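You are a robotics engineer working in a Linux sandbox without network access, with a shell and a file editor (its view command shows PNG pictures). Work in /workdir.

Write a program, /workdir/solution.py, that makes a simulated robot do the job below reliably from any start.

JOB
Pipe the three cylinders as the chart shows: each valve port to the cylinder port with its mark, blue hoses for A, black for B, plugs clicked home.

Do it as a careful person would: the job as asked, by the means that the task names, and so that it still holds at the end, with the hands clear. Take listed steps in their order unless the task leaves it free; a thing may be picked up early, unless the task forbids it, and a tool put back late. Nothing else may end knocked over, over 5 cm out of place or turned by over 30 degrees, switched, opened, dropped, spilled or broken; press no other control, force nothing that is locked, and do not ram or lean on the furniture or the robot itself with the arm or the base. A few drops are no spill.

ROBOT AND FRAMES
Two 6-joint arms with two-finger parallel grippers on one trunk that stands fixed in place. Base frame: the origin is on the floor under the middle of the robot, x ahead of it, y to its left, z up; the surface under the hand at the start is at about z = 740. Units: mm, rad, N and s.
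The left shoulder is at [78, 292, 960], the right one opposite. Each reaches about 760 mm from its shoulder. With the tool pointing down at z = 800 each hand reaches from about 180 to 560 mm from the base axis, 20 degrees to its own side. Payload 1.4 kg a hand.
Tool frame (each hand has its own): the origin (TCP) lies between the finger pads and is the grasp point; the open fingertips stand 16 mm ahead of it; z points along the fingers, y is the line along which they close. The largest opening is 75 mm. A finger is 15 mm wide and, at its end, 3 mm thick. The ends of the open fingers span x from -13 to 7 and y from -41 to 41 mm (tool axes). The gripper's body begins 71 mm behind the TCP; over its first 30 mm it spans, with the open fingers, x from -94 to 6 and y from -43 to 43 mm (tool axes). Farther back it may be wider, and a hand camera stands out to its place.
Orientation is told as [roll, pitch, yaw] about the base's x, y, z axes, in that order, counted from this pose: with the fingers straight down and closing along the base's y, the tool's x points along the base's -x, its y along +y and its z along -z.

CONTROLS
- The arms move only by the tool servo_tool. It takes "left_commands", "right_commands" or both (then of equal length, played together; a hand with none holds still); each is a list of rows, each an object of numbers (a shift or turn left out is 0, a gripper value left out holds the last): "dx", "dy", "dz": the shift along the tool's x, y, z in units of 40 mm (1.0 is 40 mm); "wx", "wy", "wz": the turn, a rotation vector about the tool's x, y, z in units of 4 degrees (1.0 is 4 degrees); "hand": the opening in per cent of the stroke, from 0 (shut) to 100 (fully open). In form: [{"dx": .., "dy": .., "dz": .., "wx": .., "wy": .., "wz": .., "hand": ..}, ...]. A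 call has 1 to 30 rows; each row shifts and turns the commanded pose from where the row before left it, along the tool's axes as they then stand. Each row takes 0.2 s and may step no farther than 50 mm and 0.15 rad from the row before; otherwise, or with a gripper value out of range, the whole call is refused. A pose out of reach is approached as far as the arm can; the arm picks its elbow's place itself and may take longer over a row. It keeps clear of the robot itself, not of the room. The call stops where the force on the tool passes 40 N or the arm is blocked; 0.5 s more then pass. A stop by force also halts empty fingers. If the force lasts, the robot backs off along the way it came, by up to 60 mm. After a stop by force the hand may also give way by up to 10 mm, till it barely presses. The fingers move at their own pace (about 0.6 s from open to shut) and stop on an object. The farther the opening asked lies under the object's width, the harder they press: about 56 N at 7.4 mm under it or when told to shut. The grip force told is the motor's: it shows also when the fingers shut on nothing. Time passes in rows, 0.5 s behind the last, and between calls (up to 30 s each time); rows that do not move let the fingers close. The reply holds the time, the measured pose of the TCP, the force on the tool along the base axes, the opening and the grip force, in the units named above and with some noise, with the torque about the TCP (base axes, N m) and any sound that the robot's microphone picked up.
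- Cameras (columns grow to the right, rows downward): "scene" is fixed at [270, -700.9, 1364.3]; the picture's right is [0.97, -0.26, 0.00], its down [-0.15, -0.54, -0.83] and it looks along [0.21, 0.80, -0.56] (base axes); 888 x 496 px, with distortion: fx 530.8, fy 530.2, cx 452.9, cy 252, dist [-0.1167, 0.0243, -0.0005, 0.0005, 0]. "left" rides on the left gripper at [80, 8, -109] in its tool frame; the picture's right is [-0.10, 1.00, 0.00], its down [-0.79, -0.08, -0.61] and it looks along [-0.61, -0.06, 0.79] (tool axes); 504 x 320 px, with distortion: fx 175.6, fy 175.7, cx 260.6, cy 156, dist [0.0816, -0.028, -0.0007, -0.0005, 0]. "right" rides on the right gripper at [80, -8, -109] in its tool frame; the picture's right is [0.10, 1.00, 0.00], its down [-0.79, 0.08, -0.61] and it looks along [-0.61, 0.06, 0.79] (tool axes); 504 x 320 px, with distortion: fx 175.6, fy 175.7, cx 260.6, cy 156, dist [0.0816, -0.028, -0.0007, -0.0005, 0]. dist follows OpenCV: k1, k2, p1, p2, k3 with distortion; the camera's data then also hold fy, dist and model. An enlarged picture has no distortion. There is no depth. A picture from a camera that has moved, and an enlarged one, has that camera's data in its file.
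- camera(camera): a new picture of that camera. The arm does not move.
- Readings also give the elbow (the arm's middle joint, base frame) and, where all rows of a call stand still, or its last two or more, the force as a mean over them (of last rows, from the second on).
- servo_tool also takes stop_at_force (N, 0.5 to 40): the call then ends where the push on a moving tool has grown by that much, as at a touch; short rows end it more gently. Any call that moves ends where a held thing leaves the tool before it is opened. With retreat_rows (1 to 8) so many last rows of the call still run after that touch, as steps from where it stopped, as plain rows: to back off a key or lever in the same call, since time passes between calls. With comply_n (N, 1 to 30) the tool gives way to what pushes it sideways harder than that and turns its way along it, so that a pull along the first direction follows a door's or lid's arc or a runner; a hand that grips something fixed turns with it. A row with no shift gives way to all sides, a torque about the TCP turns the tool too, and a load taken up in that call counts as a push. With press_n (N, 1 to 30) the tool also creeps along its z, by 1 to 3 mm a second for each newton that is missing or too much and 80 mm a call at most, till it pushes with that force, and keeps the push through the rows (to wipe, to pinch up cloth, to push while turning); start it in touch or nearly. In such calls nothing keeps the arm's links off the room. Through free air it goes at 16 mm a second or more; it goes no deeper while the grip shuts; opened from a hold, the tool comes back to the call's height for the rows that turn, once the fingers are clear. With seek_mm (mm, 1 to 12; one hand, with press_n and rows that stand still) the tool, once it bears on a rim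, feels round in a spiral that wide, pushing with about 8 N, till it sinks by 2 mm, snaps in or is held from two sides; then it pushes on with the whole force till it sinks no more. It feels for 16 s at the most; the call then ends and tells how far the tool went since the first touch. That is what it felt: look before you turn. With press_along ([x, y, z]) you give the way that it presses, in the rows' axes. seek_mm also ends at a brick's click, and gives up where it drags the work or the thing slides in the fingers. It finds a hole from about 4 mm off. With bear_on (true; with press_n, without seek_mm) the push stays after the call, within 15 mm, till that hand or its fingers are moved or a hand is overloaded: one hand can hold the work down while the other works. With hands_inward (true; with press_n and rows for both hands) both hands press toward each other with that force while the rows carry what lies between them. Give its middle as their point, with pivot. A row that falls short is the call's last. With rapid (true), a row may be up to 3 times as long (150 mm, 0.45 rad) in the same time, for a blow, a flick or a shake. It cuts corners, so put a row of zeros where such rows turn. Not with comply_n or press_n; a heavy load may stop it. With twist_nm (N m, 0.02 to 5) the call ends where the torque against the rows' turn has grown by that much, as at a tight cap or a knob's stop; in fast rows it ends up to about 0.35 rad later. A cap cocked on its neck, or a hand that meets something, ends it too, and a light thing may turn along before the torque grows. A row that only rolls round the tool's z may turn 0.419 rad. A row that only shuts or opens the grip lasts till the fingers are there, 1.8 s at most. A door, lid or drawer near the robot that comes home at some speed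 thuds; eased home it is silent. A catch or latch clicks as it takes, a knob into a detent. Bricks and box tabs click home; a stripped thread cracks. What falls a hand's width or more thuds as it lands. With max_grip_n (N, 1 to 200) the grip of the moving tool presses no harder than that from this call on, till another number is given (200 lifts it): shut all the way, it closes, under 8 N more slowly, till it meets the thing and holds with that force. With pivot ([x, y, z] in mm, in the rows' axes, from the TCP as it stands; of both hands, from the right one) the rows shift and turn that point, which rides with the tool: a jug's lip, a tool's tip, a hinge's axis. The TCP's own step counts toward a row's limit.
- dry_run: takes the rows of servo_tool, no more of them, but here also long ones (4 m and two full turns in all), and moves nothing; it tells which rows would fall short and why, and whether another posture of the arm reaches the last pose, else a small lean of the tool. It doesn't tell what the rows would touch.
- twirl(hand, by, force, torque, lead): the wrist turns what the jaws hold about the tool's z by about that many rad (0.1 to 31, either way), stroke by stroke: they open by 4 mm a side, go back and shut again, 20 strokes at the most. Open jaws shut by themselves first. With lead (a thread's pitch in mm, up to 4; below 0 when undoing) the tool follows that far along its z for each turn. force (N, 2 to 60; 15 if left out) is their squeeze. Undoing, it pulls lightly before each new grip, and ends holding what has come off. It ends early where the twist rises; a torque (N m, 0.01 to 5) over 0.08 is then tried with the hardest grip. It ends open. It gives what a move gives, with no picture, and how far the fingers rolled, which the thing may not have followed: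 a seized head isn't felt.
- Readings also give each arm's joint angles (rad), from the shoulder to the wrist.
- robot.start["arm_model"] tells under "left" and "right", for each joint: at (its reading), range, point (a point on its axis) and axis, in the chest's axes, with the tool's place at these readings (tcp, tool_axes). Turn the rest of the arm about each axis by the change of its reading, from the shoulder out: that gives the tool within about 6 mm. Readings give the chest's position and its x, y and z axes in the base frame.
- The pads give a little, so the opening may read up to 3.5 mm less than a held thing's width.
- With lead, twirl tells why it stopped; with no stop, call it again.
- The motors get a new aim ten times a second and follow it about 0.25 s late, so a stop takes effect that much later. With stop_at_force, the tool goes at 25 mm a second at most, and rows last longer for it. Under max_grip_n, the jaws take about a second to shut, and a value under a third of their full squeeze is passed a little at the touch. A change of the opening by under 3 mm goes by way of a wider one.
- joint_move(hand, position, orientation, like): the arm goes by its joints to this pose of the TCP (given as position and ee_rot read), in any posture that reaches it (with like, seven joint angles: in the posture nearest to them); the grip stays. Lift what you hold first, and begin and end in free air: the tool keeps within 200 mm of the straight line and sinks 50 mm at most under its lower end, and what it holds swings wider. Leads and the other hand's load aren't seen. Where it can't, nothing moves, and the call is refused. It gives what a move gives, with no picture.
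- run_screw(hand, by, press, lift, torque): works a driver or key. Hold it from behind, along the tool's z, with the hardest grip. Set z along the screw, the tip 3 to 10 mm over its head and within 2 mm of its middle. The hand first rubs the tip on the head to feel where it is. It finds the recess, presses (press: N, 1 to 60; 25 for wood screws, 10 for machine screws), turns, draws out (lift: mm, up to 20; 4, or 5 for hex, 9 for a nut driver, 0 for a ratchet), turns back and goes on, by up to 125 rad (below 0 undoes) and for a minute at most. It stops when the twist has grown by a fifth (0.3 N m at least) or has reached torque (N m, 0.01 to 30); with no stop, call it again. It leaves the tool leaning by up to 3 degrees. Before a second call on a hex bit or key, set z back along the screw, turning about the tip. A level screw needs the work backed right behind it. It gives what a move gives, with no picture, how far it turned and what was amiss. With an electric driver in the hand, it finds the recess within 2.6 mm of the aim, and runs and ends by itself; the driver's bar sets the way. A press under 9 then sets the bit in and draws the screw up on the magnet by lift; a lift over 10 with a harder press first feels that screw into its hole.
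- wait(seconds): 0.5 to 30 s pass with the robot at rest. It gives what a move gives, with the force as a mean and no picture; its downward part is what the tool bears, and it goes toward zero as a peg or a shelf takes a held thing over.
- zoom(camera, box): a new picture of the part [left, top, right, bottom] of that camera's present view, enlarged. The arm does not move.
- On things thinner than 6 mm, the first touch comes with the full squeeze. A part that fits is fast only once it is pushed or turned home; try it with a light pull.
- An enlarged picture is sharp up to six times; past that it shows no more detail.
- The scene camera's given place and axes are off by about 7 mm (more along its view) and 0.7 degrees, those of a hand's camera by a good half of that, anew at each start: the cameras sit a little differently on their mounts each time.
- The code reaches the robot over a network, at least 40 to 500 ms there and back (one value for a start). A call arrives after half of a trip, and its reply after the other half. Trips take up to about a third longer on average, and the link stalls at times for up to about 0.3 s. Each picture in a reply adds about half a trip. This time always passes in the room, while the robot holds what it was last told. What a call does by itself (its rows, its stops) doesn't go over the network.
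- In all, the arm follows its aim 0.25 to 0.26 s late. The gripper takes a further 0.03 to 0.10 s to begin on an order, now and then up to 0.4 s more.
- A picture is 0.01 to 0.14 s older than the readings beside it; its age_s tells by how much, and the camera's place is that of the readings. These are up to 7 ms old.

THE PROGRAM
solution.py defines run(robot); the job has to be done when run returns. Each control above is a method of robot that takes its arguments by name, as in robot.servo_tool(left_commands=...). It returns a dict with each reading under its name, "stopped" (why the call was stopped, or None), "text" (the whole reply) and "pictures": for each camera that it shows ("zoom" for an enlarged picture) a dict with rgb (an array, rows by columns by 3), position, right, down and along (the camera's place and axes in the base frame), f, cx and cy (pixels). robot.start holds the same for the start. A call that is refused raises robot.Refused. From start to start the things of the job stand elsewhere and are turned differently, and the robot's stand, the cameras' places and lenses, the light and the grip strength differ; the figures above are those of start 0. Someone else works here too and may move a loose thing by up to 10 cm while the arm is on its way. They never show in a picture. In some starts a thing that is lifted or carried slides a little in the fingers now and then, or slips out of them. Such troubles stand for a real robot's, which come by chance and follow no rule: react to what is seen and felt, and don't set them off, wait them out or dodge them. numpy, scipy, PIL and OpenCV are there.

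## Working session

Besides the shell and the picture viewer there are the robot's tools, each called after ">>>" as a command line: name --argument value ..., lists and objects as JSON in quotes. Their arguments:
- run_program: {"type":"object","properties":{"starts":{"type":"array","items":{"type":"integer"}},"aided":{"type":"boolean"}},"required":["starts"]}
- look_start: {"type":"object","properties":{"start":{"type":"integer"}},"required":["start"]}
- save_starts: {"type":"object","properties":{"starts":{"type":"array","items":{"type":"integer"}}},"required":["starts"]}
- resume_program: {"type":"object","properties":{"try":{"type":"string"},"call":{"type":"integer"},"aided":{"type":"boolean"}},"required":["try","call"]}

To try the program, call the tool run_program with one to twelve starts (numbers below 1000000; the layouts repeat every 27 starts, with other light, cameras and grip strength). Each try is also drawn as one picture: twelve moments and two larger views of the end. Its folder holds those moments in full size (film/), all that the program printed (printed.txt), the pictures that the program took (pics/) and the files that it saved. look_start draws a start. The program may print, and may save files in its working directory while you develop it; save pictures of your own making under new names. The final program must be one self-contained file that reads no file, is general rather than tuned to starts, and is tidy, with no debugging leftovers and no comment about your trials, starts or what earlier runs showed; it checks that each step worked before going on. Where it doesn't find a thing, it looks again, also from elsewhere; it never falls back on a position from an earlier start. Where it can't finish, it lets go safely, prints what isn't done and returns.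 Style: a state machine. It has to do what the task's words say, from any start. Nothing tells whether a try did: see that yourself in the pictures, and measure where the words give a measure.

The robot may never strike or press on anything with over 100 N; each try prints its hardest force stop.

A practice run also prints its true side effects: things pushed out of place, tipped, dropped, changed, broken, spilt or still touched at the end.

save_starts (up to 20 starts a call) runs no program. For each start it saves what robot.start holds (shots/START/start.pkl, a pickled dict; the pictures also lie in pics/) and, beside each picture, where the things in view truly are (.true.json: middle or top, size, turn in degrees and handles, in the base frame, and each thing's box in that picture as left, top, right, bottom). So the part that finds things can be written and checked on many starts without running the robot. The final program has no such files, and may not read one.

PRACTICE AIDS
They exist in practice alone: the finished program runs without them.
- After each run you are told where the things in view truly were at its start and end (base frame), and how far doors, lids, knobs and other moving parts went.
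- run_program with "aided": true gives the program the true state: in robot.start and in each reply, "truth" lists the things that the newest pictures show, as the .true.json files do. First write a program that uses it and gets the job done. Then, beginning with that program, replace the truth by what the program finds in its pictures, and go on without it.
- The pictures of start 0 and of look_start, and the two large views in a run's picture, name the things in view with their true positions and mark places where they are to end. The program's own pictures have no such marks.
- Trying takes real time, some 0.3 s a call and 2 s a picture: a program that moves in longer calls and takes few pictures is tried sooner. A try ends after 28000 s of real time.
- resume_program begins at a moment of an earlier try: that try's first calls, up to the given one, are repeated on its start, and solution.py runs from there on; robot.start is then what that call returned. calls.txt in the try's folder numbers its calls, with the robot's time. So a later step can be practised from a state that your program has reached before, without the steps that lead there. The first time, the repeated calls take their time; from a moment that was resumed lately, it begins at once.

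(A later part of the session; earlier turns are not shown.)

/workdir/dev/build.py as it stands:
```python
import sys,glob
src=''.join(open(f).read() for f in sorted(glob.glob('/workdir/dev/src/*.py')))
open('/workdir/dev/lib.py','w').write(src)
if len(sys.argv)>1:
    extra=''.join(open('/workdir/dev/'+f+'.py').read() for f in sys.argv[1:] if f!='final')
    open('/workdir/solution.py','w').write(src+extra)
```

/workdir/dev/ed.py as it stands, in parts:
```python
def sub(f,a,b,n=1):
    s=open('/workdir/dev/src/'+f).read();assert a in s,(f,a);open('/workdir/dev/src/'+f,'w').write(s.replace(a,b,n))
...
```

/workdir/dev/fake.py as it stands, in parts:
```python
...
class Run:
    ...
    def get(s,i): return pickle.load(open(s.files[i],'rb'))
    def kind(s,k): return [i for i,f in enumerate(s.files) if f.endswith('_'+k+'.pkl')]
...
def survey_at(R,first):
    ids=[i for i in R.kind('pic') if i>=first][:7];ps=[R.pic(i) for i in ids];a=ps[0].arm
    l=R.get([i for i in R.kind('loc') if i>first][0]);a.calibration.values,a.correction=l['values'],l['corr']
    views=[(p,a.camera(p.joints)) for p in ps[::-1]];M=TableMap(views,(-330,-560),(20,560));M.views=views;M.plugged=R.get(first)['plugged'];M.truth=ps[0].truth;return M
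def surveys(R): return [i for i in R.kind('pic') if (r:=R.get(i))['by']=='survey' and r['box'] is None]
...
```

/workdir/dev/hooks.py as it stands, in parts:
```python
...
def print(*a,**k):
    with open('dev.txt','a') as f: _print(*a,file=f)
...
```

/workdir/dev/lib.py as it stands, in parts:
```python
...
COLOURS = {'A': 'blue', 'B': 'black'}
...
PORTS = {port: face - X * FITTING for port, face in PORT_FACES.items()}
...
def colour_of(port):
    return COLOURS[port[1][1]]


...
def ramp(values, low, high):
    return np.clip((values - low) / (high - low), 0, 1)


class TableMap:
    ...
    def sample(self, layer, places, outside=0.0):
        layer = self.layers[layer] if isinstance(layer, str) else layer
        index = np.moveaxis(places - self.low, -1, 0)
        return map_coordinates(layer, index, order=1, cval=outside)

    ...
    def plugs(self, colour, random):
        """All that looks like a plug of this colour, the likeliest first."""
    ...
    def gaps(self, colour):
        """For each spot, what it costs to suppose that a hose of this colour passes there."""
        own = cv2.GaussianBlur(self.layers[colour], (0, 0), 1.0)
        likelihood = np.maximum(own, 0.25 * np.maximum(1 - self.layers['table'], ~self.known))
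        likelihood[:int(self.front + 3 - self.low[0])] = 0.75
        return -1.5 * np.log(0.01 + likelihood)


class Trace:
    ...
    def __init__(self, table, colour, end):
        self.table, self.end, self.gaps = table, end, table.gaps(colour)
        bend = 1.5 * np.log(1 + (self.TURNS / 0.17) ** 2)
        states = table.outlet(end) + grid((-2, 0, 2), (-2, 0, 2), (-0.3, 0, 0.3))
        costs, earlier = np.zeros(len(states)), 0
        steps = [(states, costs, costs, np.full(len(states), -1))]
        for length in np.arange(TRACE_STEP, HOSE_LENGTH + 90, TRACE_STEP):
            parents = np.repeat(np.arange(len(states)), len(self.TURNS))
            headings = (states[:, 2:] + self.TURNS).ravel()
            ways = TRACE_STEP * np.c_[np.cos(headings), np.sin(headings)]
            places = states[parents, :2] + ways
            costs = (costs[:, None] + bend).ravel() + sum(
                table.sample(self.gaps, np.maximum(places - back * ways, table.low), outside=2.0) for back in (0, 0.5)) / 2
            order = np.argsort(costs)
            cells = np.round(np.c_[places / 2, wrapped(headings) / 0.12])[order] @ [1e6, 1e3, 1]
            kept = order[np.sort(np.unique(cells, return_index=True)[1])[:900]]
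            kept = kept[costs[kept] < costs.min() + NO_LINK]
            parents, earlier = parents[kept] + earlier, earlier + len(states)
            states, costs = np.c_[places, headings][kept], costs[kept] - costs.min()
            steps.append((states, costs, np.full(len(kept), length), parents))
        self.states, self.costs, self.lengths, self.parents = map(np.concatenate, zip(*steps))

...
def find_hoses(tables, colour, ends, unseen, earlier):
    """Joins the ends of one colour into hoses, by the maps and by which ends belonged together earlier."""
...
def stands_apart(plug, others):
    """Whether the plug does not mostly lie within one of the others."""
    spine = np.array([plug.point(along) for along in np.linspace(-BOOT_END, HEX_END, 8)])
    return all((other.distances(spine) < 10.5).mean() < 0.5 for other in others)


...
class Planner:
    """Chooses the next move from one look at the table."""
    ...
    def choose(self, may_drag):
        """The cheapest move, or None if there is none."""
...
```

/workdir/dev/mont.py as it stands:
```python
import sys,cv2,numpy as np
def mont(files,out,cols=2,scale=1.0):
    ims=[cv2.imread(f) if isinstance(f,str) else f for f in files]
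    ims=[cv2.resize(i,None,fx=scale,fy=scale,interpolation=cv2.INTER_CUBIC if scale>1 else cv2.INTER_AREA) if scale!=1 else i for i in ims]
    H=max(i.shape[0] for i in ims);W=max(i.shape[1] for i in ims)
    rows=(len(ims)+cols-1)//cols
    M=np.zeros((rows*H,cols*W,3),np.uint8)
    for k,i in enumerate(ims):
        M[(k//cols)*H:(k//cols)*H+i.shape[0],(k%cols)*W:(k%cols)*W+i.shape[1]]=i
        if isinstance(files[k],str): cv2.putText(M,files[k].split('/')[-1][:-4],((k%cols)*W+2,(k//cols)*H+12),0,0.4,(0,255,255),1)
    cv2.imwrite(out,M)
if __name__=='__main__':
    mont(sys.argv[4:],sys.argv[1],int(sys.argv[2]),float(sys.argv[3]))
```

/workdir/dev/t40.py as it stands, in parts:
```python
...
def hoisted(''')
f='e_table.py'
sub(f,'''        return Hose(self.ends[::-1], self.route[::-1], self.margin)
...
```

```bash
cd /workdir/dev; cat src/c_see.py src/d_rig.py src/e_zplug.py
```

```text
# ---------------------------------------------------------------- pictures and edge models

NOT_BLUE, LIGHT, NOT_RED, ANY_CHANGE = range(4)


def camera_pose(picture):
    axes = np.array([picture['right'], picture['down'], picture['along']]).T
    return frame(picture['position'], Rotation.from_matrix(axes).as_matrix())


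class View:
    """How a hand's camera maps points to pixels, and which pixels the gripper hides."""

    def __init__(self, arm, data=None):
        data = data or arm.robot.start['pictures'][arm.side]
        self.focal = np.array([data['f'], data.get('fy', data['f'])])
        self.middle = np.array([data['cx'], data['cy']]) - 0.5
        self.dist = data.get('dist', np.zeros(5))
        self.hidden = np.zeros(data['rgb'].shape[:2], np.uint8)
        self.size = np.array(self.hidden.shape[::-1])
        for part in gripper_outline(arm.opening):
            self.hide(carried(inverse(arm.true_mount()), part))

    def pixels(self, points):
        """Where points, given in the camera's frame, show."""
        depth = np.maximum(points[..., 2], 1.0)
        x, y = points[..., 0] / depth, points[..., 1] / depth
        k1, k2, p1, p2 = self.dist[:4]
        if not k1:
            return np.stack([x, y], -1) * self.focal + self.middle
        square = np.minimum(x * x + y * y, 3.2)
        gain = 1 + k1 * square + k2 * square * square
        bent = [x * gain + 2 * p1 * x * y + p2 * (square + 2 * x * x),
                y * gain + 2 * p2 * x * y + p1 * (square + 2 * y * y)]
        return np.stack(bent, -1) * self.focal + self.middle

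    def hide(self, corners):
        outline = np.clip(self.pixels(corners), -5000, 5000).astype(np.int32)
        cv2.fillConvexPoly(self.hidden, cv2.convexHull(outline), 1)

    def shows(self, pixels, border=3):
        inside = np.all((pixels >= border) & (pixels <= self.size - 1 - border), -1)
        column, row = np.moveaxis(np.clip(pixels, 0, self.size - 1).astype(int), -1, 0)
        return inside & (self.hidden[row, column] == 0)


class Picture(View):
    """A picture from a hand's camera, whole or an enlarged part of it."""

    def __init__(self, arm, box=None):
        if box is None:
            data = arm.robot.camera(camera=arm.side)['pictures'][arm.side]
        else:
            data = arm.robot.zoom(camera=arm.side, box=[int(v) for v in box])['pictures']['zoom']
        super().__init__(arm, data)
        self.rgb, self.blurs = np.asarray(data['rgb'], np.float32), {}
        self.joints = arm.joints_at(camera_pose(data) @ inverse(arm.mount))
        red, green, blue = cv2.split(cv2.GaussianBlur(self.rgb, (0, 0), 0.6))
        self.channels = np.dstack([250 * (red - blue) / (red + blue + 80), 0.7 * red + 0.3 * green, green - red])

    def blurred(self, sigma):
        level = round(4 * np.log2(sigma))
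        if level not in self.blurs:
            self.blurs[level] = cv2.GaussianBlur(self.channels, (0, 0), 2 ** (level / 4))
        return self.blurs[level]


def close_up(arm, point, times):
    """A picture of what lies round a point of the rig's frame, enlarged so many times."""
    view = View(arm)
    part = view.size / times
    corner = np.clip(view.pixels(carried(inverse(arm.camera()), point)) - part / 2, 0, view.size - part)
    return Picture(arm, np.r_[corner, corner + part])


def gripper_outline(opening):
    """Convex parts, in the tool's frame, that cover what the camera sees of the gripper."""
    finger = np.array([(9, -1, 19), (9, 5, 19), (-4, -1, 19), (-20, -1, -3), (9, -1, -60), (9, 32, -60),
                       (9, 32, -71), (-60, -1, -36), (-60, 20, -50)], float) + Y * opening / 2
    body = [(x, y, z) for x in (9, -94) for y in (-50, 50) for z in (-52, -110)]
    return finger, finger * [1, -1, 1], np.array(body, float)


def rises(channels, pixels, half, which):
    """How much the chosen channel rises from half a step before each pixel to half a step behind it."""
    outer, inner = (cv2.remap(channels, (pixels + side * half).astype(np.float32), None, cv2.INTER_LINEAR,
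                              borderMode=cv2.BORDER_REPLICATE) for side in (1, -1))
    change = np.dstack([outer - inner, 0.7 * np.linalg.norm(outer - inner, axis=-1)])
    return np.take_along_axis(change, which.astype(int)[..., None], -1)[..., 0]


class Edges:
    """Points on a thing's edges. Each has a tangent, a normal that points to the side where its
    channel is higher, the way its face looks, a weight and how far (mm) it may be searched for."""

    def __init__(self, tolerance=0.3, rows=np.zeros((0, 15))):
        self.tolerance, self.rows = tolerance, rows

    def only(self, chosen):
        return Edges(self.tolerance, self.rows[chosen])

    def add(self, point, tangent, normal, facing, channel, weight, reach):
        self.rows = np.vstack([self.rows, np.r_[point, unit(tangent), unit(normal), facing, channel, weight, reach]])

    def line(self, start, end, normal, facing, channel, count, weight=1.0, reach=9.0):
        for share in (np.arange(count) + 0.5) / count:
            self.add(start + (end - start) * share, end - start, normal, facing, channel, weight, reach)

    def rectangle(self, centre, across, up, facing, channel):
        for out, along, count in ((across, up, 3), (-across, up, 3), (up, across, 4), (-up, across, 4)):
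            self.line(centre + out - 0.85 * along, centre + out + 0.85 * along, out, facing, channel, count)

    def circle(self, centre, across, up, radius, channel, count, sense=1, weight=1.0, reach=9.0):
        for angle in np.arange(count) * 2 * np.pi / count:
            out = across * np.cos(angle) + up * np.sin(angle)
            facing = np.cross(across, up)
            self.add(centre + radius * out, np.cross(facing, out), sense * out, facing, channel, weight, reach)

    def in_view(self, picture, seen):
        """The rows that show if the thing has the pose `seen` in the camera's frame, with their
        pixels, their normals in the picture and the pixels that a millimetre spans there."""
        points, tangents, normals, facings = np.split(self.rows[:, :12], 4, axis=1)
        local = carried(seen, points)
        pixels = picture.pixels(local)
        along = picture.pixels(carried(seen, points + 0.1 * tangents)) - pixels
        across = unit(along[:, ::-1] * [1, -1])
        width = 10 * ((picture.pixels(carried(seen, points + 0.1 * normals)) - pixels) * across).sum(1)
        scale = picture.focal[0] / np.linalg.norm(local, axis=1)
        good = picture.shows(pixels) & (((facings @ seen[:3, :3].T) * local).sum(1) <= 0)
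        good &= (np.abs(width) > 0.2 * scale) & (np.abs(width) * self.rows[:, 14] > 3) & (local[:, 2] > 20)
        return self.rows[good], pixels[good], (across * np.sign(width)[:, None])[good], scale[good]

    def match(self, picture, seen, radius):
        """Searches across each edge for it: the rows in view, their normals, the pixels found,
        whether one was found, and the pixels that a millimetre spans."""
        rows, pixels, normals, scale = self.in_view(picture, seen)
        if not len(rows):
            return rows, normals, pixels, np.zeros(0, bool), scale
        shares = np.linspace(-1, 1, 25)
        span = np.maximum(np.minimum(radius, rows[:, 14]) * scale, 2.0)
        probes = pixels[:, None] + normals[:, None] * (shares * span[:, None])[..., None]
        half = (normals * np.clip(0.22 * scale, 0.7, 1.6)[:, None])[:, None]
        rise = rises(picture.channels, probes, half, rows[:, 12:13])
        best = (rise * (1 - 0.4 * shares ** 2)).argmax(1)
        peak = rise[np.arange(len(best)), best]
        near = np.abs(shares - shares[best][:, None]) * span[:, None] < np.maximum(2.5, 0.6 * scale)[:, None]
        mass = np.maximum(rise - 0.6 * peak[:, None], 0) * near
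        offset = (mass * shares).sum(1) / (mass.sum(1) + 1e-9) * span
        return rows, normals, pixels + normals * offset[:, None], (best > 0) & (best < 24) & (peak > 5), scale

    def fit(self, pictures, seen, centre, covariance, radii):
        """Pulls the pose onto the pictures' edges, held back by its covariance (of a twist about
        centre, in the thing's frame). Returns the pose, the information that the edges gave,
        the number of edge points in view and the share of them that agree."""
        total, firmness = np.zeros(6), np.linalg.inv(covariance)
        for radius in radii:
            matches = [(picture, *self.match(picture, seen, radius)) for picture in pictures]
            for _ in range(3):
                information, pull, agreeing = np.zeros((6, 6)), np.zeros(6), 0
                for picture, rows, normals, found, good, scale in matches:
                    points, noise = rows[:, :3], np.hypot(0.6, self.tolerance * scale)
                    across = [(picture.pixels(carried(seen, points + 0.1 * d)) * normals).sum(1)
                              for d in (np.zeros(3), X, Y, Z)]
                    miss = (found * normals).sum(1) - across[0]
                    slope = 10 * (np.array(across[1:]) - across[0]).T
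                    slope = np.c_[slope, np.cross(points - centre, slope)]
                    lenience = np.maximum(noise, radius * scale / 3)
                    weight = good * (rows[:, 13] / noise) ** 2 / (1 + (miss / lenience) ** 2)
                    information += slope.T @ (slope * weight[:, None])
                    pull += slope.T @ (weight * miss)
                    agreeing += (good & (np.abs(miss) < 1.3 * noise)).sum()
                step = np.linalg.solve(information + firmness, pull - firmness @ total)
                seen, total = seen @ twist_frame(step, centre), total + step
        count = sum(len(match[1]) for match in matches)
        return seen, information, count, agreeing / max(count, 1)

    def scores(self, picture, seen, centre, twists, blur):
        """How well the blurred picture agrees with the edges, for each twist of the pose."""
        rows, _, normals, scale = self.in_view(picture, seen)
        wide = rows[:, 14] >= min(blur, 9)
        rows, normals, scale = rows[wide], normals[wide], scale[wide]
        if not len(rows):
            return np.zeros(len(twists))
        channels = picture.blurred(0.6 * blur * np.median(scale))
        turns = Rotation.from_rotvec(twists[:, 3:]).as_matrix()
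        points = (rows[:, :3] - centre) @ turns.transpose(0, 2, 1) + centre + twists[:, None, :3]
        pixels = picture.pixels(carried(seen, points))
        half = normals * np.maximum(blur * scale, 1.2)[:, None]
        rise = rises(channels, pixels, half, rows[None, :, 12])
        return (np.clip(rise, -10, 25) * picture.shows(pixels, 0)) @ rows[:, 13]

    def strength(self, picture, seen, blur):
        return self.scores(picture, seen, np.zeros(3), np.zeros((1, 6)), blur)[0] / self.rows[:, 13].sum()

    def search(self, picture, seen, centre, covariance, blurs, random):
        """Closes in on the best pose by drawing ever narrower samples of twists."""
        mean = np.zeros(6)
        for blur in blurs:
            twists = random.multivariate_normal(np.zeros(6), covariance, 300)
            scores = self.scores(picture, seen @ twist_frame(mean, centre), centre, twists, blur)
            best = twists[np.argsort(-scores)[:24]]
            mean, covariance = mean + best[:8].mean(0), 1.5 * np.cov(best.T)
        return seen @ twist_frame(mean, centre)


# ---------------------------------------------------------------- the rig and the calibration

FITTING = 12.0
COLOURS = {'A': 'blue', 'B': 'black'}
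PORT_FACES = {('valve', mark): np.array([0, (2.5 - k) * 38, 50.0])
              for k, mark in enumerate(('1A', '1B', '2A', '2B', '3A', '3B'))}
PORT_FACES.update({('cylinder', mark): np.array(place, float) for mark, place in (
    ('1A', (0, 200, 50)), ('1B', (0, 344, 50)), ('2A', (50, 72, 128)), ('2B', (50, -72, 128)),
    ('3A', (0, -200, 50)), ('3B', (0, -344, 50)))})
PORTS = {port: face - X * FITTING for port, face in PORT_FACES.items()}


def other_port(port):
    return 'cylinder' if port[0] == 'valve' else 'valve', port[1]


def colour_of(port):
    return COLOURS[port[1][1]]


def add_rings(edges, port):
    edges.circle(PORTS[port], Z, Y, 3.8, LIGHT, 12, reach=2.0)
    edges.circle(PORTS[port], Z, Y, 4.9, LIGHT, 12, sense=-1, reach=2.0)
    if port[1].endswith('A'):
        edges.circle(PORTS[port], Z, Y, 7.9, NOT_BLUE, 12)
    return edges


def rig_edges(plugged=()):
    """The labels, port rings, cylinder caps, base plate and buttons."""
    edges = Edges()
    for port, face in PORT_FACES.items():
        blue, valve, top = port[1].endswith('A'), port[0] == 'valve', face + 25.4 * Z
        if blue or valve:
            channel = NOT_BLUE if blue else LIGHT
            edges.rectangle(face + 17.2 * Z, 12.05 * Y, 6.7 * Z, -X, channel)
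            edges.rectangle(top + 12.1 * X, 12.15 * Y, 8.5 * X, Z, channel)
        if port not in plugged:
            add_rings(edges, port)
        if not valve:
            for side in (Y, -Y):
                corner = top + 13.9 * side - 3 * Z
                edges.line(corner, corner - 32 * Z, side, -side, LIGHT, 5, 0.5)
                edges.line(corner + 34 * X, corner + 34 * X - 32 * Z, side, side, LIGHT, 5, 0.3)
            edges.line(top + 34 * X - 10 * Y, top + 34 * X + 10 * Y, X, Z, LIGHT, 4, 0.5)
    front, back = np.array([1.7, 0, 1.25]), np.array([103.7, 0, 10.9])
    edges.line(front - 434 * Y, front + 434 * Y, -Z, -X, NOT_BLUE, 70, 0.6)
    for side in (Y, -Y):
        end = back + 439 * side
        edges.line(back + 125 * side, end - 5 * side, X, Z, NOT_BLUE, 20, 0.5)
        edges.line(end - 4 * X, end - 100 * X, side, Z, NOT_BLUE, 8, 0.7)
    for across in (-94.1, -18.1, 57.9):
        edges.circle(np.array([38, across, 94.5]), X, Y, 4.1, NOT_RED, 8)
    return edges


def finger_edges(opening):
    edges = Edges()
    for side in (1, -1):
        root, tip, heel, toe, inner, outer = (
            np.array([x, side * (opening / 2 + y), z]) for x, y, z in (
                (7, 6.83, -14), (7, 1.7, 14), (-33, 0.35, -20), (-6, -0.8, 11), (7, 0.5, 12.45), (7, 2.5, 12.45)))
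        edges.line(tip, root, side * Y, X, LIGHT, 10)
        edges.line(toe, heel, -side * Y, -side * Y, LIGHT, 10)
        edges.line(inner, outer, Z, X, LIGHT, 2)
    return edges


class Calibration:
    """The rig's place and an arm's joint offsets, sag and camera mount, from views of the rig."""

    VIEW_NOISE = spread(0.7, 0.2)

    def __init__(self):
        self.expected = np.r_[490, -20, 740, 0, np.zeros(6), 0, 0.0007, 0.0012, 0.007, 0.03, 0, np.zeros(6)]
        self.deviation = np.r_[35, 70, 6, 0.04, 0.02, 0.02, 0.02, 0.07, 0.04, 0.04,
                               0.001, 0.001, 0.001, 0.005, 0.012, 0.001, [3.0] * 3, [0.008] * 3]
        self.values, self.covariance = self.expected.copy(), np.diag(self.deviation ** 2)
        self.views = []

    def expect(self, part, values, deviation):
        """Before the first view: what is known of a part of the values from elsewhere."""
        self.expected[part], self.deviation[part] = values, deviation
        self.values, self.covariance = self.expected.copy(), np.diag(self.deviation ** 2)

    def predict(self, arm, joints):
        """The camera's pose in the rig's frame, and its twist for each of the values."""
        tool, rig = arm.pose(joints), arm.rig()
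        camera, to_rig = tool @ arm.true_mount(), rig[:3, :3].T
        by_joint = np.kron(np.eye(2), to_rig) @ arm.chain.jacobian(
            arm.true_joints(joints), carried(rig, camera[:3, 3]))[1]
        slope = np.zeros((6, len(self.values)))
        slope[:3, :3], slope[:, 3] = -to_rig, -np.r_[np.cross(Z, camera[:3, 3]), Z]
        slope[:, OFFSETS], slope[:, SAG] = by_joint, by_joint * arm.chain.weight_torques(joints)
        slope[:3, OFFSETS] -= to_rig @ arm.chain.start_levers
        slope[:, MOUNT] = np.kron(np.eye(2), tool[:3, :3])
        slope[:3, MOUNT][:, 3:] = np.cross(tool[:3, :3].T, camera[:3, 3] - tool[:3, 3]).T
        return camera, slope

    def doubt(self, slope):
        return slope @ self.covariance @ slope.T + self.VIEW_NOISE

    def add(self, arm, joints, camera, information):
        information = np.linalg.solve(np.eye(6) + information @ self.VIEW_NOISE, information)
        self.views.append((joints, camera, information))
        for _ in range(3 if len(self.views) < 8 else 1):
            normal = np.diag(self.deviation ** -2.0)
            pull = normal @ (self.expected - self.values)
            for joints, camera, information in self.views:
                predicted, slope = self.predict(arm, joints)
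                miss = twist_between(predicted, camera)
                weight = information / max(1.0, miss @ information @ miss / 20)
                normal, pull = normal + slope.T @ weight @ slope, pull + slope.T @ weight @ miss
            self.covariance = np.linalg.inv(normal)
            self.values = self.values + self.covariance @ pull


def find_fingers(arm, picture, random):
    """Pins the camera's mount down by where the open fingers show. False if they are not made out."""
    picture.hidden[:] = 0
    edges, doubt = finger_edges(arm.opening), spread(3, 0.05)
    starts = [edges.search(picture, inverse(arm.mount), np.zeros(3), doubt, (3, 2.5, 2, 1.5, 1.5), random)
              for _ in range(4)]
    fits = [edges.fit([picture], start, np.zeros(3), doubt, (3, 2, 1.5, 1.5)) for start in starts]
    seen, _, _, share = max(fits, key=lambda fit: fit[3])
    if share >= 0.6:
        arm.calibration.expect(slice(MOUNT.start, MOUNT.start + 3), -(arm.mount @ seen)[:3, 3], 0.6)
    return share >= 0.6


def locate(arm, pictures, edges, random, learn=True):
    """Finds the camera's pose from the rig's edges in pictures taken at one pose, and corrects the
    arm by it. False if the rig is not made out."""
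    calibration, first, arm.correction = arm.calibration, pictures[0], np.eye(4)
    camera, slope = calibration.predict(arm, first.joints)
    doubt, centre, seen = calibration.doubt(slope), camera[:3, 3], inverse(camera)
    blur = np.sqrt(np.trace(doubt[:3, :3]) + np.trace(doubt[3:, 3:]) * np.linalg.norm(centre[::2]) ** 2)
    fits = [edges.fit(pictures, seen, centre, 2 * doubt, (5, 3, 2, 1.2))]
    if fits[0][3] < 0.7:
        starts = [edges.search(first, seen, centre, 5 * doubt, (6, 5, 4, 3, 2.5, 2), random) for _ in range(2)]
        if blur > 12:
            twists = random.multivariate_normal(np.zeros(6), 1.5 * doubt, 6000)
            scores = np.concatenate([edges.scores(first, seen, centre, part, 10) for part in np.split(twists, 6)])
            starts += [edges.search(first, seen @ twist_frame(twist, centre), centre, spread(6, 1.3),
                                    (9, 7, 6, 5, 4, 3, 2.5, 2), random) for twist in twists[np.argsort(-scores)[:8]]]
        fits += [edges.fit(pictures, start, inverse(start)[:3, 3], 2 * doubt, (5, 3, 2, 1.2)) for start in starts]
    seen, information, count, share = max(fits, key=lambda fit: fit[2] * fit[3])
    if count < 50 or share < (0.6 if blur > 12 else 0.5):
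        return False
    if learn:
        calibration.add(arm, first.joints, inverse(seen), information)
    arm.correction = arm.camera(first.joints) @ seen
    return True


# ---------------------------------------------------------------- a plug from close by

HEX_CORNER = 8.66
BEVEL = 0.45
BOOT_RADII = (5.9, 3.55)
STEM_RADIUS = 3.0
PLUG_AGREEMENT = 0.37
PLUG_PROFILE = ((-BOOT_END - 0.01, -BOOT_END, -HEX_END, 0.01 - HEX_END, HEX_END, HEX_END + 0.01, STEM_TIP, STEM_TIP + 0.01),
                (2.5, BOOT_RADII[1], BOOT_RADII[0], 7.4, 7.4, STEM_RADIUS, STEM_RADIUS, 0))


def radial(angle):
    return np.cos(angle) * Z + np.sin(angle) * Y


def plug_edges(colour, roll, eye):
    """The edges of a plug, its hexagon rolled so far, that show from this point of its frame."""
    edges, channel, none = Edges(0.12), NOT_BLUE if colour == 'blue' else LIGHT, np.zeros(3)
    for angle in roll + np.arange(6) * np.pi / 3:
        first, second = HEX_CORNER * radial(angle), HEX_CORNER * radial(angle + np.pi / 3)
        face, neighbour = radial(angle + np.pi / 6), radial(angle - np.pi / 6)
        facing, rear, front = face @ eye > 7.5, -HEX_END * X, HEX_END * X
        if facing:
            edges.line(rear + BEVEL * X + first, rear + BEVEL * X + second, -face, none, LIGHT, 7)
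            edges.line(front + first, front + second, face, none, ANY_CHANGE, 7, 0.8)
        else:
            edges.line(rear + first, rear + second, face, none, ANY_CHANGE, 5, 0.6)
        if facing or neighbour @ eye > 7.5:
            edges.line(rear + first, front + first, unit(np.cross(X, eye)), none, ANY_CHANGE, 6, 0.4)
    edges.circle(-HEX_END * X, Z, Y, BOOT_RADII[0], channel, 28)
    edges.circle(-BOOT_END * X, Z, Y, BOOT_RADII[1], ANY_CHANGE, 14, weight=0.6)
    edges.circle(STEM_TIP * X, Z, Y, STEM_RADIUS, ANY_CHANGE, 10, weight=0.5)
    taper, bearing = (BOOT_RADII[0] - BOOT_RADII[1]) / (BOOT_END - HEX_END), np.arctan2(eye[1], eye[2])
    grazing = np.arccos(np.clip((BOOT_RADII[0] + taper * (eye[0] + HEX_END)) / np.hypot(*eye[1:]), -1, 1))
    for side in (1, -1):
        out = radial(bearing + side * grazing)
        edges.line(BOOT_RADII[0] * out - HEX_END * X, BOOT_RADII[1] * out - BOOT_END * X, out, none, channel, 7)
        out = STEM_RADIUS * radial(bearing + side * np.pi / 2)
        edges.line(out + HEX_END * X, out + STEM_TIP * X, out, none, ANY_CHANGE, 6, 0.6)
    points = edges.rows[:, None, :3]
    rays = points + unit(eye - points) * np.arange(0.5, 40)[:, None]
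    covered = np.linalg.norm(rays[..., 1:], axis=-1) < np.interp(rays[..., 0], *PLUG_PROFILE) - 0.15
    return edges.only(~covered.any(1))


class Grain:
    """Where a picture has edges, faint or strong, and which way they run: a complex number of
    twice the edge's angle for each pixel."""

    def __init__(self, picture):
        self.picture, self.blurs = picture, {}
        lifted = cv2.GaussianBlur(16 * np.sqrt(picture.rgb + 4), (0, 0), 0.9)
        squares = ((np.gradient(lifted, axis=1) + 1j * np.gradient(lifted, axis=0)) ** 2).mean(2)
        squares = squares / (cv2.GaussianBlur(np.abs(squares), (0, 0), 3) + 0.5 * np.abs(squares) + 1)
        self.field = np.dstack([squares.real, squares.imag]).astype(np.float32)

    def scores(self, edges, seen, centre, twists, blur):
        """The mean agreement with the edges, blurred by so many mm, for each twist of the pose."""
        rows, _, normals, scale = edges.in_view(self.picture, seen)
        if not len(rows):
            return np.zeros(len(twists))
        sigma = round(max(blur * np.median(scale), 0.5), 1)
        if sigma not in self.blurs:
            self.blurs[sigma] = cv2.GaussianBlur(self.field, (0, 0), sigma)
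        turns = Rotation.from_rotvec(twists[:, 3:]).as_matrix()
        points = (rows[:, :3] - centre) @ turns.transpose(0, 2, 1) + centre + twists[:, None, :3]
        pixels = self.picture.pixels(carried(seen, points)).astype(np.float32)
        doubled = np.c_[normals[:, 0] ** 2 - normals[:, 1] ** 2, 2 * normals[:, 0] * normals[:, 1]]
        return (cv2.remap(self.blurs[sigma], pixels, None, cv2.INTER_LINEAR) * doubled).sum(2) @ rows[:, 13] / edges.rows[:, 13].sum()


def fit_plug(picture, camera, colour, expected, doubt, random):
    """A plug's pose near the expected one, and how well its edges agree with the picture.
    The doubt is that of a twist about the middle of the hexagon's rear face."""
    grain, expected, centre, starts, fits = Grain(picture), inverse(camera) @ expected, -HEX_END * X, [], []
    for roll in np.arange(5) * np.pi / 15:
        edges = plug_edges(colour, roll, inverse(expected)[:3, 3])
        twists = random.multivariate_normal(np.zeros(6), doubt, 5000)
        for twist in twists[np.argsort(-grain.scores(edges, expected, centre, twists, 0.5))[:6]]:
            seen = expected @ twist_frame(twist, centre)
            for blur in (0.4, 0.3, 0.2):
                trials = random.multivariate_normal(np.zeros(6), blur ** 2 * sight_doubt(seen), 250)
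                scores = grain.scores(edges, seen, centre, trials, blur)
                seen = seen @ twist_frame(trials[np.argsort(-scores)[:3]].mean(0), centre)
            starts.append((scores.max(), roll, seen))
    for _, roll, seen in sorted(starts, key=lambda start: -start[0])[:8]:
        edges = plug_edges(colour, roll, inverse(seen)[:3, 3])
        seen = edges.fit([picture], seen, centre, doubt + spread(0, [6, 0, 0]), (0.7, 0.5, 0.4, 0.3))[0]
        fits.append((camera @ seen, grain.scores(edges, seen, centre, np.zeros((1, 6)), 0.1)[0]))
    return max(fits, key=lambda fit: fit[1])


def examine(arm, plug, random):
    """The loose plug as a close-up shows it, or None if there is no plug."""
    picture = close_up(arm, carried(plug.pose(), 2 * X), 6)
    camera = arm.camera(picture.joints)
    pose, agreement = fit_plug(picture, camera, plug.colour, plug.pose(), spread([3.5, 3.5, 1.5], [3, 6, 4]), random)
    if agreement < PLUG_AGREEMENT:
        return None
    place, eye, dip = pose[:3, 3], camera[:3, 3], -np.arcsin(pose[2, 0])
    height = max(place[2], PLUG_HEIGHT + HEX_END * max(abs(dip) - 0.03, 0))
    place = place + (eye - place) * (height - place[2]) / (eye[2] - place[2])
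    return Plug(plug.colour, place[:2], np.arctan2(pose[1, 0], pose[0, 0]), plug.score, height, dip)


def stands_empty(arm, port, random):
    """Whether a close-up shows the port's bare rings and no plug in it."""
    picture = close_up(arm, PORTS[port] - 10 * X, 5)
    camera, rings = arm.camera(picture.joints), add_rings(Edges(), port)
    if fit_plug(picture, camera, colour_of(port), home_pose(port), spread(2.5, [3, 1.5, 1.5]), random)[1] > 0.3:
        return False
    seen = rings.search(picture, inverse(camera), PORTS[port], spread(2.5, 0.1), (1.5, 1, 0.7), random)
    _, _, count, share = rings.fit([picture], seen, PORTS[port], spread(1, 0.1), (1.5, 1.2))
    return count * share > 0.7 * len(rings.rows)


def sight_doubt(seen):
    """How a pose that looks nearly right may still be off: mostly along the line of sight."""
    sight = unit(inverse(seen)[:3, 3])
    return spread(1.2, [9, 6, 4]) + 60 * np.pad(np.outer(sight, sight), (0, 3))
```

```bash
cd /workdir/dev; cat fake.py | head -60; python3 pl.py 025_start3:144 025_start3:186; ls ../runs | tail -20
```

```text
import sys,pickle;sys.path.insert(0,'/workdir/dev')
from lib import *
np.set_printoptions(precision=2,suppress=True,linewidth=170)
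class Fake:
    class Refused(Exception): pass
    def __init__(s,start): s.start=start;s.next=None
    def camera(s,camera): return s.next or s.start
    def zoom(s,camera,box): return s.next
def start(n): return pickle.load(open(f'/workdir/shots/{n}/start.pkl','rb'))
def draw(pic,edges,seen,s=2,flip=True):
    im=cv2.resize(pic.rgb[:,:,::-1].astype(np.uint8),None,fx=s,fy=s,interpolation=cv2.INTER_CUBIC)
    rows,px,n,sc=edges.in_view(pic,seen)
    for (a,b),k in zip(px,rows[:,12]): cv2.circle(im,(int((a+.5)*s),int((b+.5)*s)),1,[(0,0,255),(0,255,0),(255,255,0),(255,0,255)][int(k)],-1)
    return cv2.rotate(im,cv2.ROTATE_180) if flip else im
import glob,os
class Run:
    def __init__(s,name):
        s.dir=sorted(glob.glob(f'/workdir/runs/{name}'))[0];s.files=sorted(glob.glob(s.dir+'/rec/*.pkl'))
        s.rb=Fake(s.get(0)['start']);s.arms={h:Arm(s.rb,h) for h in('left','right')}
    def get(s,i): return pickle.load(open(s.files[i],'rb'))
    def kind(s,k): return [i for i,f in enumerate(s.files) if f.endswith('_'+k+'.pkl')]
    def pic(s,i,values=True):
        r=s.get(i);a=s.arms[r['side']];d=dict(r['data']);d['rgb']=cv2.imdecode(d['rgb'],1)
        a.opening,a.angles=r['opening'],r['angles']
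        if values and len(r['values'])==22: a.calibration.values,a.calibration.covariance=r['values'],r['cov']
        a.correction=r.get('corr',np.eye(4))
        s.rb.next=dict(pictures={a.side:d,'zoom':d});p=Picture(a,r['box']);p.arm=a;p.no=i;p.truth=r['truth'];p.by=r['by'];a.joints=p.joints;return p
from mont import mont
def mapimg(M,plugs=(),s=1.3,rgb=None):
    L=M.layers;im=np.dstack([L['blue']+L['steel']*.6+L['table']*.25,L['brass']+L['steel']*.6+L['table']*.25,L['black']+L['brass']+L['steel']*.6+L['table']*.25]) if rgb is None else rgb
    im=np.ascontiguousarray(cv2.resize((np.clip(im,0,1)*255).astype(np.uint8)[::-1,::-1],None,fx=s,fy=s));H,W=M.known.shape
    M.f=f=lambda p:(int((W-.5-(p[1]-M.low[1]))*s),int((H-.5-(p[0]-M.low[0]))*s))
    for p in plugs: cv2.arrowedLine(im,f(p.point(-22)),f(p.point(27)),(0,255,0),1);cv2.putText(im,'%.2f'%p.score,f(p.place+[-22,0]),0,.45,(255,255,255) if p.colour=='black' else (255,255,0),1)
    return im
def up(p): return cv2.rotate(p.rgb[:,:,::-1].astype(np.uint8),cv2.ROTATE_180)
def label(im,t): im=np.ascontiguousarray(im);cv2.putText(im,str(t),(3,14),0,.5,(0,255,255),1);return im
def survey_at(R,first):
    ids=[i for i in R.kind('pic') if i>=first][:7];ps=[R.pic(i) for i in ids];a=ps[0].arm
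    l=R.get([i for i in R.kind('loc') if i>first][0]);a.calibration.values,a.correction=l['values'],l['corr']
    views=[(p,a.camera(p.joints)) for p in ps[::-1]];M=TableMap(views,(-330,-560),(20,560));M.views=views;M.plugged=R.get(first)['plugged'];M.truth=ps[0].truth;return M
def surveys(R): return [i for i in R.kind('pic') if (r:=R.get(i))['by']=='survey' and r['box'] is None]
def rgbmap(M):
    H,W=M.known.shape;xs,ys=np.meshgrid(np.arange(H)+M.low[0],np.arange(W)+M.low[1],indexing='ij');pts=np.dstack([xs,ys,np.full(xs.shape,8.)]);col=np.zeros(pts.shape,np.float32)
    for p,cam in M.views[::-1]:
        px=p.pixels(carried(inverse(cam),pts)).astype(np.float32);sh=p.shows(px,1);col[sh]=cv2.remap(p.rgb,px,None,cv2.INTER_LINEAR)[sh]
    return (col[...,::-1]/255)**.8
025_start3:144 4.1s 0.5s bla(-37,340,81)-v1B:16 bla(-136,260,61)-?:0 bla(-89,-157,-52)-?:0
  -> left bla(-37,340,81) c1B None None c 4
025_start3:186 4.7s 2.1s v1B-?:0
  -> left bla(-43,315,86) None bla(-190,315,86) None c 29
020_start0
020_start1
020_start2
020_start4
021_start1
022_start3
023_start0
023_start1
023_start2
023_start4
023_start5
023_start9
024_start5
024_start9
025_start10
025_start11
025_start3
025_start6
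025_start7
025_start8
```

View /workdir/v/a.png

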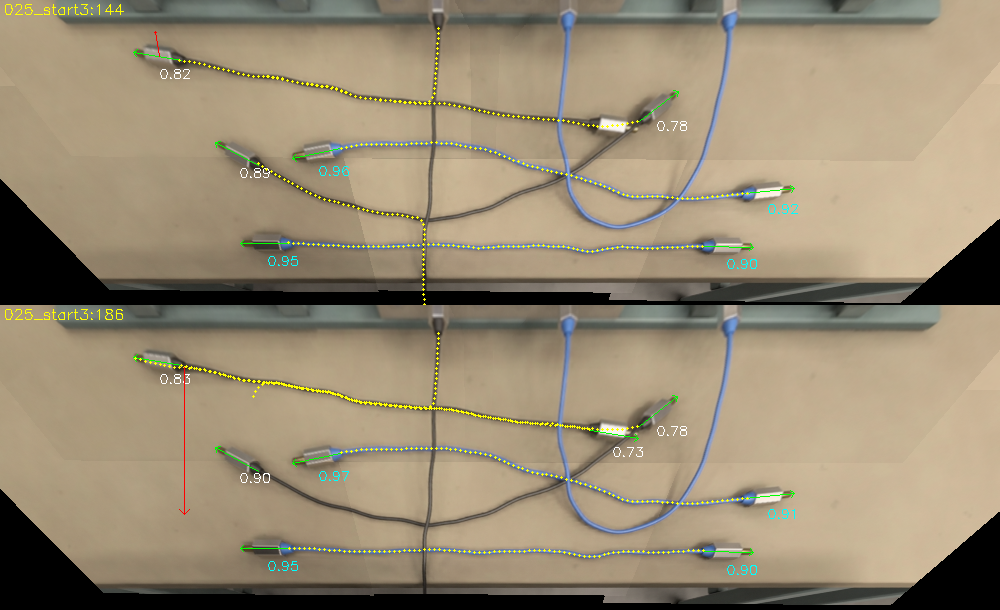

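```bash
cd /workdir/dev; cat > t42.py <<'E'
from fake import *
import lib
R=Run('025_start3')
_r=lib.ramp;got={}
def rr(v,a,b):
    if (a,b)==(0.5,0.9): got['d']=v
    return _r(v,a,b)
lib.ramp=rr
M=survey_at(R,144);D=got['d']
pts=np.array([[x,y] for x in range(-40,-260,-15) for y in range(40,80)]).reshape(-1,40,2)
print(M.sample(D,pts).max(1).round(2))
pts=np.array([[x,y] for y in range(-80,290,25) for x in range(-110,-40)]).reshape(-1,70,2)
print(M.sample(D,pts).max(1).round(2))
print(M.sample(D,np.array([[-130,y] for y in range(50,75)])).round(2))
cv2.imwrite('/workdir/v/a.png',np.clip(D[::-1,::-1]*255,0,255).astype(np.uint8)[:300,60:-60])
E
python3 t42.py; cat t35.py
```

```text
[0.74 0.74 0.75 0.91 0.66 0.69 0.85 0.83 0.7  0.72 0.71 0.81 0.74 0.87 1.32]
[0.94 1.01 0.8  0.81 0.92 0.83 0.81 0.88 0.95 0.95 0.97 0.99 0.98 0.97 0.92]
[0.08 0.09 0.09 0.09 0.09 0.1  0.08 0.08 0.08 0.08 0.09 0.11 0.1  0.11 0.34 0.69 0.73 0.85 0.55 0.2  0.16 0.17 0.17 0.16 0.15]
from fake import *
import itertools
# cost of port links: the link that was later plugged (true) against the best other one
rnd=np.random.default_rng(0)
for n in ('023_start0','023_start2','023_start5','023_start9','023_start4','024_start9','024_start5'):
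    R=Run(n);seen=set();out=[]
    for s in surveys(R):
        pl=R.get(s)['plugged'];beg=[p for p in pl if other_port(p) not in pl]
        if not beg or (len(pl) in seen): continue
        seen.add(len(pl));M=survey_at(R,s)
        for port in beg:
            c=colour_of(port);P=[]
            for p in M.plugs(c,rnd):
                if p.score>.7 and stands_apart(p,P): P.append(p)
            T=Trace(M,c,port);cs=sorted((T.to(p)[0]+Trace(M,c,p).to(port)[0])/2 for p in P)
            out.append('%s%s:%s'%(port[0][0],port[1],'/'.join('%.0f'%v for v in cs[:2])))
    print(n,*out,flush=True)
```

View /workdir/v/a.png

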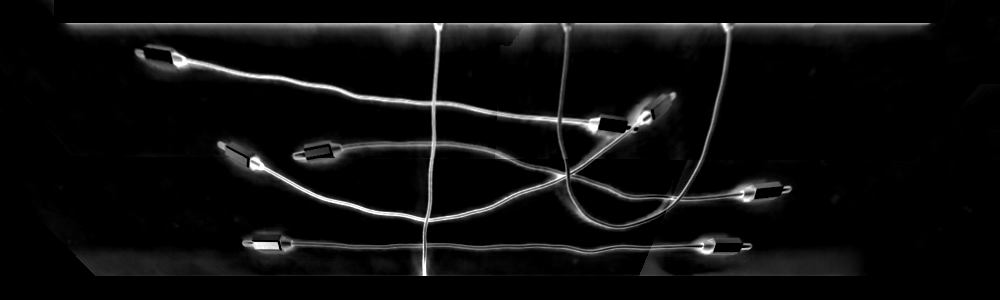

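```bash
cd /workdir/dev; cat ed.py; sed -i "s/for n in (.*/for n in sys.argv[1:]:/" t35.py; A="023_start0 023_start2 023_start5 023_start9 024_start9 025_start3 025_start7 025_start8 025_start10 025_start11"; (time python3 t35.py $A > /tmp/before.txt) 2>&1 | grep real & sleep 5
python3 - <<'E'
from ed import *
sub('e_table',"own = cv2.GaussianBlur(self.layers[colour], (0, 0), 1.0)","own = ramp(cv2.GaussianBlur(self.layers[colour], (0, 0), 1.0), 0.05, 0.5)")
sub('e_table',"bend = 1.5 * np.log(1 + (self.TURNS / 0.17) ** 2)","bend = 1.5 * np.log(1 + (self.TURNS / 0.17) ** 2) + (self.TURNS / 0.3) ** 4")
E
python3 build.py; python3 t35.py $A > /tmp/after.txt; wait; paste -d'\n' /tmp/before.txt /tmp/after.txt
```

```text
def sub(f,a,b,n=1):
    s=open('/workdir/dev/src/'+f).read();assert a in s,(f,a);open('/workdir/dev/src/'+f,'w').write(s.replace(a,b,n))
def cut(f,a,b,new):
    s=open('/workdir/dev/src/'+f).read();i=s.index(a);j=s.index(b,i) if b else len(s);open('/workdir/dev/src/'+f,'w').write(s[:i]+new+s[j:])
real	4m32.494s
023_start0 c3B:40/80 v3A:6/13 c1B:40/80 v1A:1/40 v2B:6 v2A:1 v2B: v2B:
023_start0 c3B:40/80 v3A:6/13 c1B:40/80 v1A:1/40 v2B:6 v2A:1 v2B: v2B:
023_start2 c1B:3/40 c3A:3/3 v3B:23/40 v1A:1/14 v2A:40 v2A:40 v2B:20 v2A:40
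023_start2 c1B:3/40 c3A:3/3 v3B:23/40 v1A:1/14 v2A:40 v2A:40 v2B:20 v2A:40
023_start5 c1B:40/40 c1A:1/40 v3B:9/40 c3A:2/3 v2A:1 v2A:1 v2B:1
023_start5 c1B:40/40 c1A:1/40 v3B:9/40 c3A:2/3 v2A:1 v2A:1 v2B:1
023_start9 v1B:1/12 c1A:4/40 v3B:40/40
023_start9 v1B:1/12 c1A:4/40 v3B:40/40
024_start9 v3B:1/40 v3A:1/9
024_start9 v3B:1/40 v3A:1/9
025_start3 v3A:1/40 v1B:24/40
025_start3 v3A:1/40 v1B:24/40
025_start7 v1B:1/40 v3A:4/20 c3B:2/80 c1A:2/40 v2B:1 v2A: v2B:2 v2A:
025_start7 v1B:1/40 v3A:4/20 c3B:2/80 c1A:2/40 v2B:1 v2A: v2B:2 v2A:
025_start8 v1B:40/40 v3A:1/40 v3B:1/40 v1A:1/40 v2B:21 v2A:1 v2B:21 v2B:21
025_start8 v1B:40/40 v3A:1/40 v3B:1/40 v1A:1/40 v2B:21 v2A:1 v2B:21 v2B:21
025_start10 v3B:2/5 v3A:6/8 v1B:1/40 v1A:40/40 v2B:3
025_start10 v3B:2/5 v3A:6/8 v1B:1/40 v1A:40/40 v2B:3
025_start11 v1B:6/28 v3A:1/40 v3B:1/40 v1A:40/40
025_start11 v1B:6/28 v3A:1/40 v3B:1/40 v1A:40/40Traceback (most recent call last):
  File "<stdin>", line 2, in <module>
  File "/workdir/dev/ed.py", line 2, in sub
    s=open('/workdir/dev/src/'+f).read();assert a in s,(f,a);open('/workdir/dev/src/'+f,'w').write(s.replace(a,b,n))
      ~~~~^^^^^^^^^^^^^^^^^^^^^^^
FileNotFoundError: [Errno 2] No such file or directory: '/workdir/dev/src/e_table'
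```

```bash
cd /workdir/dev; python3 - <<'E'
from ed import *
sub('e_table.py',"own = cv2.GaussianBlur(self.layers[colour], (0, 0), 1.0)","own = ramp(cv2.GaussianBlur(self.layers[colour], (0, 0), 1.0), 0.05, 0.5)")
sub('e_table.py',"bend = 1.5 * np.log(1 + (self.TURNS / 0.17) ** 2)","bend = 1.5 * np.log(1 + (self.TURNS / 0.17) ** 2) + (self.TURNS / 0.3) ** 4")
E
python3 build.py; A="023_start0 023_start2 023_start5 023_start9 024_start9 025_start3 025_start7 025_start8 025_start10 025_start11";python3 t35.py $A > /tmp/after.txt &
cat > t43.py <<'E'
from fake import *
import lib,cProfile,pstats,collections
R=Run('025_start7');first=surveys(R)[0];rnd=np.random.default_rng(0)
for i in R.kind('pic'):
    if i<first and (r:=R.get(i))['box'] is None: R.arms[r['side']].calibration.values=r['values']
M=survey_at(R,first);P=[];plugged=M.plugged;un=lambda c:sum(colour_of(p)==c for p in PORTS if p not in plugged)-sum(p.colour==c for p in P)
for p in sorted(M.plugs('blue',rnd)+M.plugs('black',rnd),key=lambda p:-p.score):
    if p.score>.715 and un(p.colour)>0 and stands_apart(p,P): P.append(p)
H=[]
pr=cProfile.Profile();pr.enable()
for c in COLOURS.values(): H+=find_hoses([M],c,[p for p in P if p.colour==c],un(c),[])
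PL=Planner(list(R.arms.values()),plugged,M,P,H,[]);m=PL.choose(True)
pr.disable();pstats.Stats(pr).sort_stats('cumtime').print_stats(22)
E
python3 t43.py | cut -c1-130 | grep -v '^$'; wait;  paste -d'\n' /tmp/before.txt /tmp/after.txt
```

```text
         4945568 function calls (4945036 primitive calls) in 16.349 seconds
   Ordered by: cumulative time
   List reduced from 274 to 22 due to restriction <22>
   ncalls  tottime  percall  cumtime  percall filename:lineno(function)
        1    0.001    0.001   12.396   12.396 /workdir/dev/lib.py:1388(choose)
     1258    0.019    0.000   10.432    0.008 /workdir/dev/lib.py:220(solve)
     1258    0.746    0.001    9.567    0.008 /workdir/dev/lib.py:158(backward)
        8    0.000    0.000    8.696    1.087 /workdir/dev/lib.py:1299(takers)
       20    0.006    0.000    8.512    0.426 /workdir/dev/lib.py:1234(hoisting)
      140    0.171    0.001    8.503    0.061 /workdir/dev/lib.py:1223(hoisted)
 1060/805    0.002    0.000    8.283    0.010 {built-in method builtins.any}
       30    0.000    0.000    8.263    0.275 /workdir/dev/lib.py:1303(<genexpr>)
      148    0.000    0.000    7.980    0.054 {built-in method builtins.next}
      259    0.004    0.000    7.907    0.031 /workdir/dev/lib.py:1231(<genexpr>)
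    19363    0.282    0.000    6.241    0.000 /workdir/dev/lib.py:133(jacobian)
     1115    0.032    0.000    4.632    0.004 {built-in method builtins.sum}
    20903    2.164    0.000    4.174    0.000 /workdir/dev/lib.py:123(forward)
        2    0.001    0.001    3.931    1.965 /workdir/dev/lib.py:947(find_hoses)
        9    0.881    0.098    3.682    0.409 /workdir/dev/lib.py:855(__init__)
      329    0.004    0.000    3.467    0.011 /workdir/dev/lib.py:1149(admits)
      658    0.003    0.000    3.463    0.005 {built-in method builtins.all}
       36    0.018    0.001    3.283    0.091 /workdir/dev/lib.py:1350(outlook)
        8    0.001    0.000    3.220    0.403 /workdir/dev/lib.py:1305(landings)
      240    0.002    0.000    3.202    0.013 /workdir/dev/lib.py:1310(<genexpr>)
      873    0.002    0.000    2.690    0.003 /workdir/dev/lib.py:1152(<genexpr>)
      200    0.002    0.000    2.426    0.012 /workdir/dev/lib.py:1193(fits)
023_start0 c3B:40/80 v3A:6/13 c1B:40/80 v1A:1/40 v2B:6 v2A:1 v2B: v2B:
023_start0 c3B:40/80 v3A:7/13 c1B:40/80 v1A:2/40 v2B:1 v2A:1 v2B: v2B:
023_start2 c1B:3/40 c3A:3/3 v3B:23/40 v1A:1/14 v2A:40 v2A:40 v2B:20 v2A:40
023_start2 c1B:3/40 c3A:4/4 v3B:40/40 v1A:1/14 v2A:40 v2A:40 v2B:1 v2A:40
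023_start5 c1B:40/40 c1A:1/40 v3B:9/40 c3A:2/3 v2A:1 v2A:1 v2B:1
023_start5 c1B:40/40 c1A:1/40 v3B:9/40 c3A:2/6 v2A:1 v2A:1 v2B:1
023_start9 v1B:1/12 c1A:4/40 v3B:40/40
023_start9 v1B:6/20 c1A:4/40 v3B:40/40
024_start9 v3B:1/40 v3A:1/9
024_start9 v3B:1/40 v3A:1/35
025_start3 v3A:1/40 v1B:24/40
025_start3 v3A:1/40 v1B:27/40
025_start7 v1B:1/40 v3A:4/20 c3B:2/80 c1A:2/40 v2B:1 v2A: v2B:2 v2A:
025_start7 v1B:1/40 v3A:3/20 c3B:3/80 c1A:2/40 v2B:7 v2A: v2B:2 v2A:
025_start8 v1B:40/40 v3A:1/40 v3B:1/40 v1A:1/40 v2B:21 v2A:1 v2B:21 v2B:21
025_start8 v1B:40/40 v3A:1/40 v3B:1/40 v1A:1/40 v2B:2 v2A:1 v2B:2 v2B:2
025_start10 v3B:2/5 v3A:6/8 v1B:1/40 v1A:40/40 v2B:3
025_start10 v3B:2/2 v3A:3/11 v1B:1/40 v1A:40/40 v2B:15
025_start11 v1B:6/28 v3A:1/40 v3B:1/40 v1A:40/40
025_start11 v1B:14/31 v3A:1/40 v3B:1/40 v1A:40/40
```

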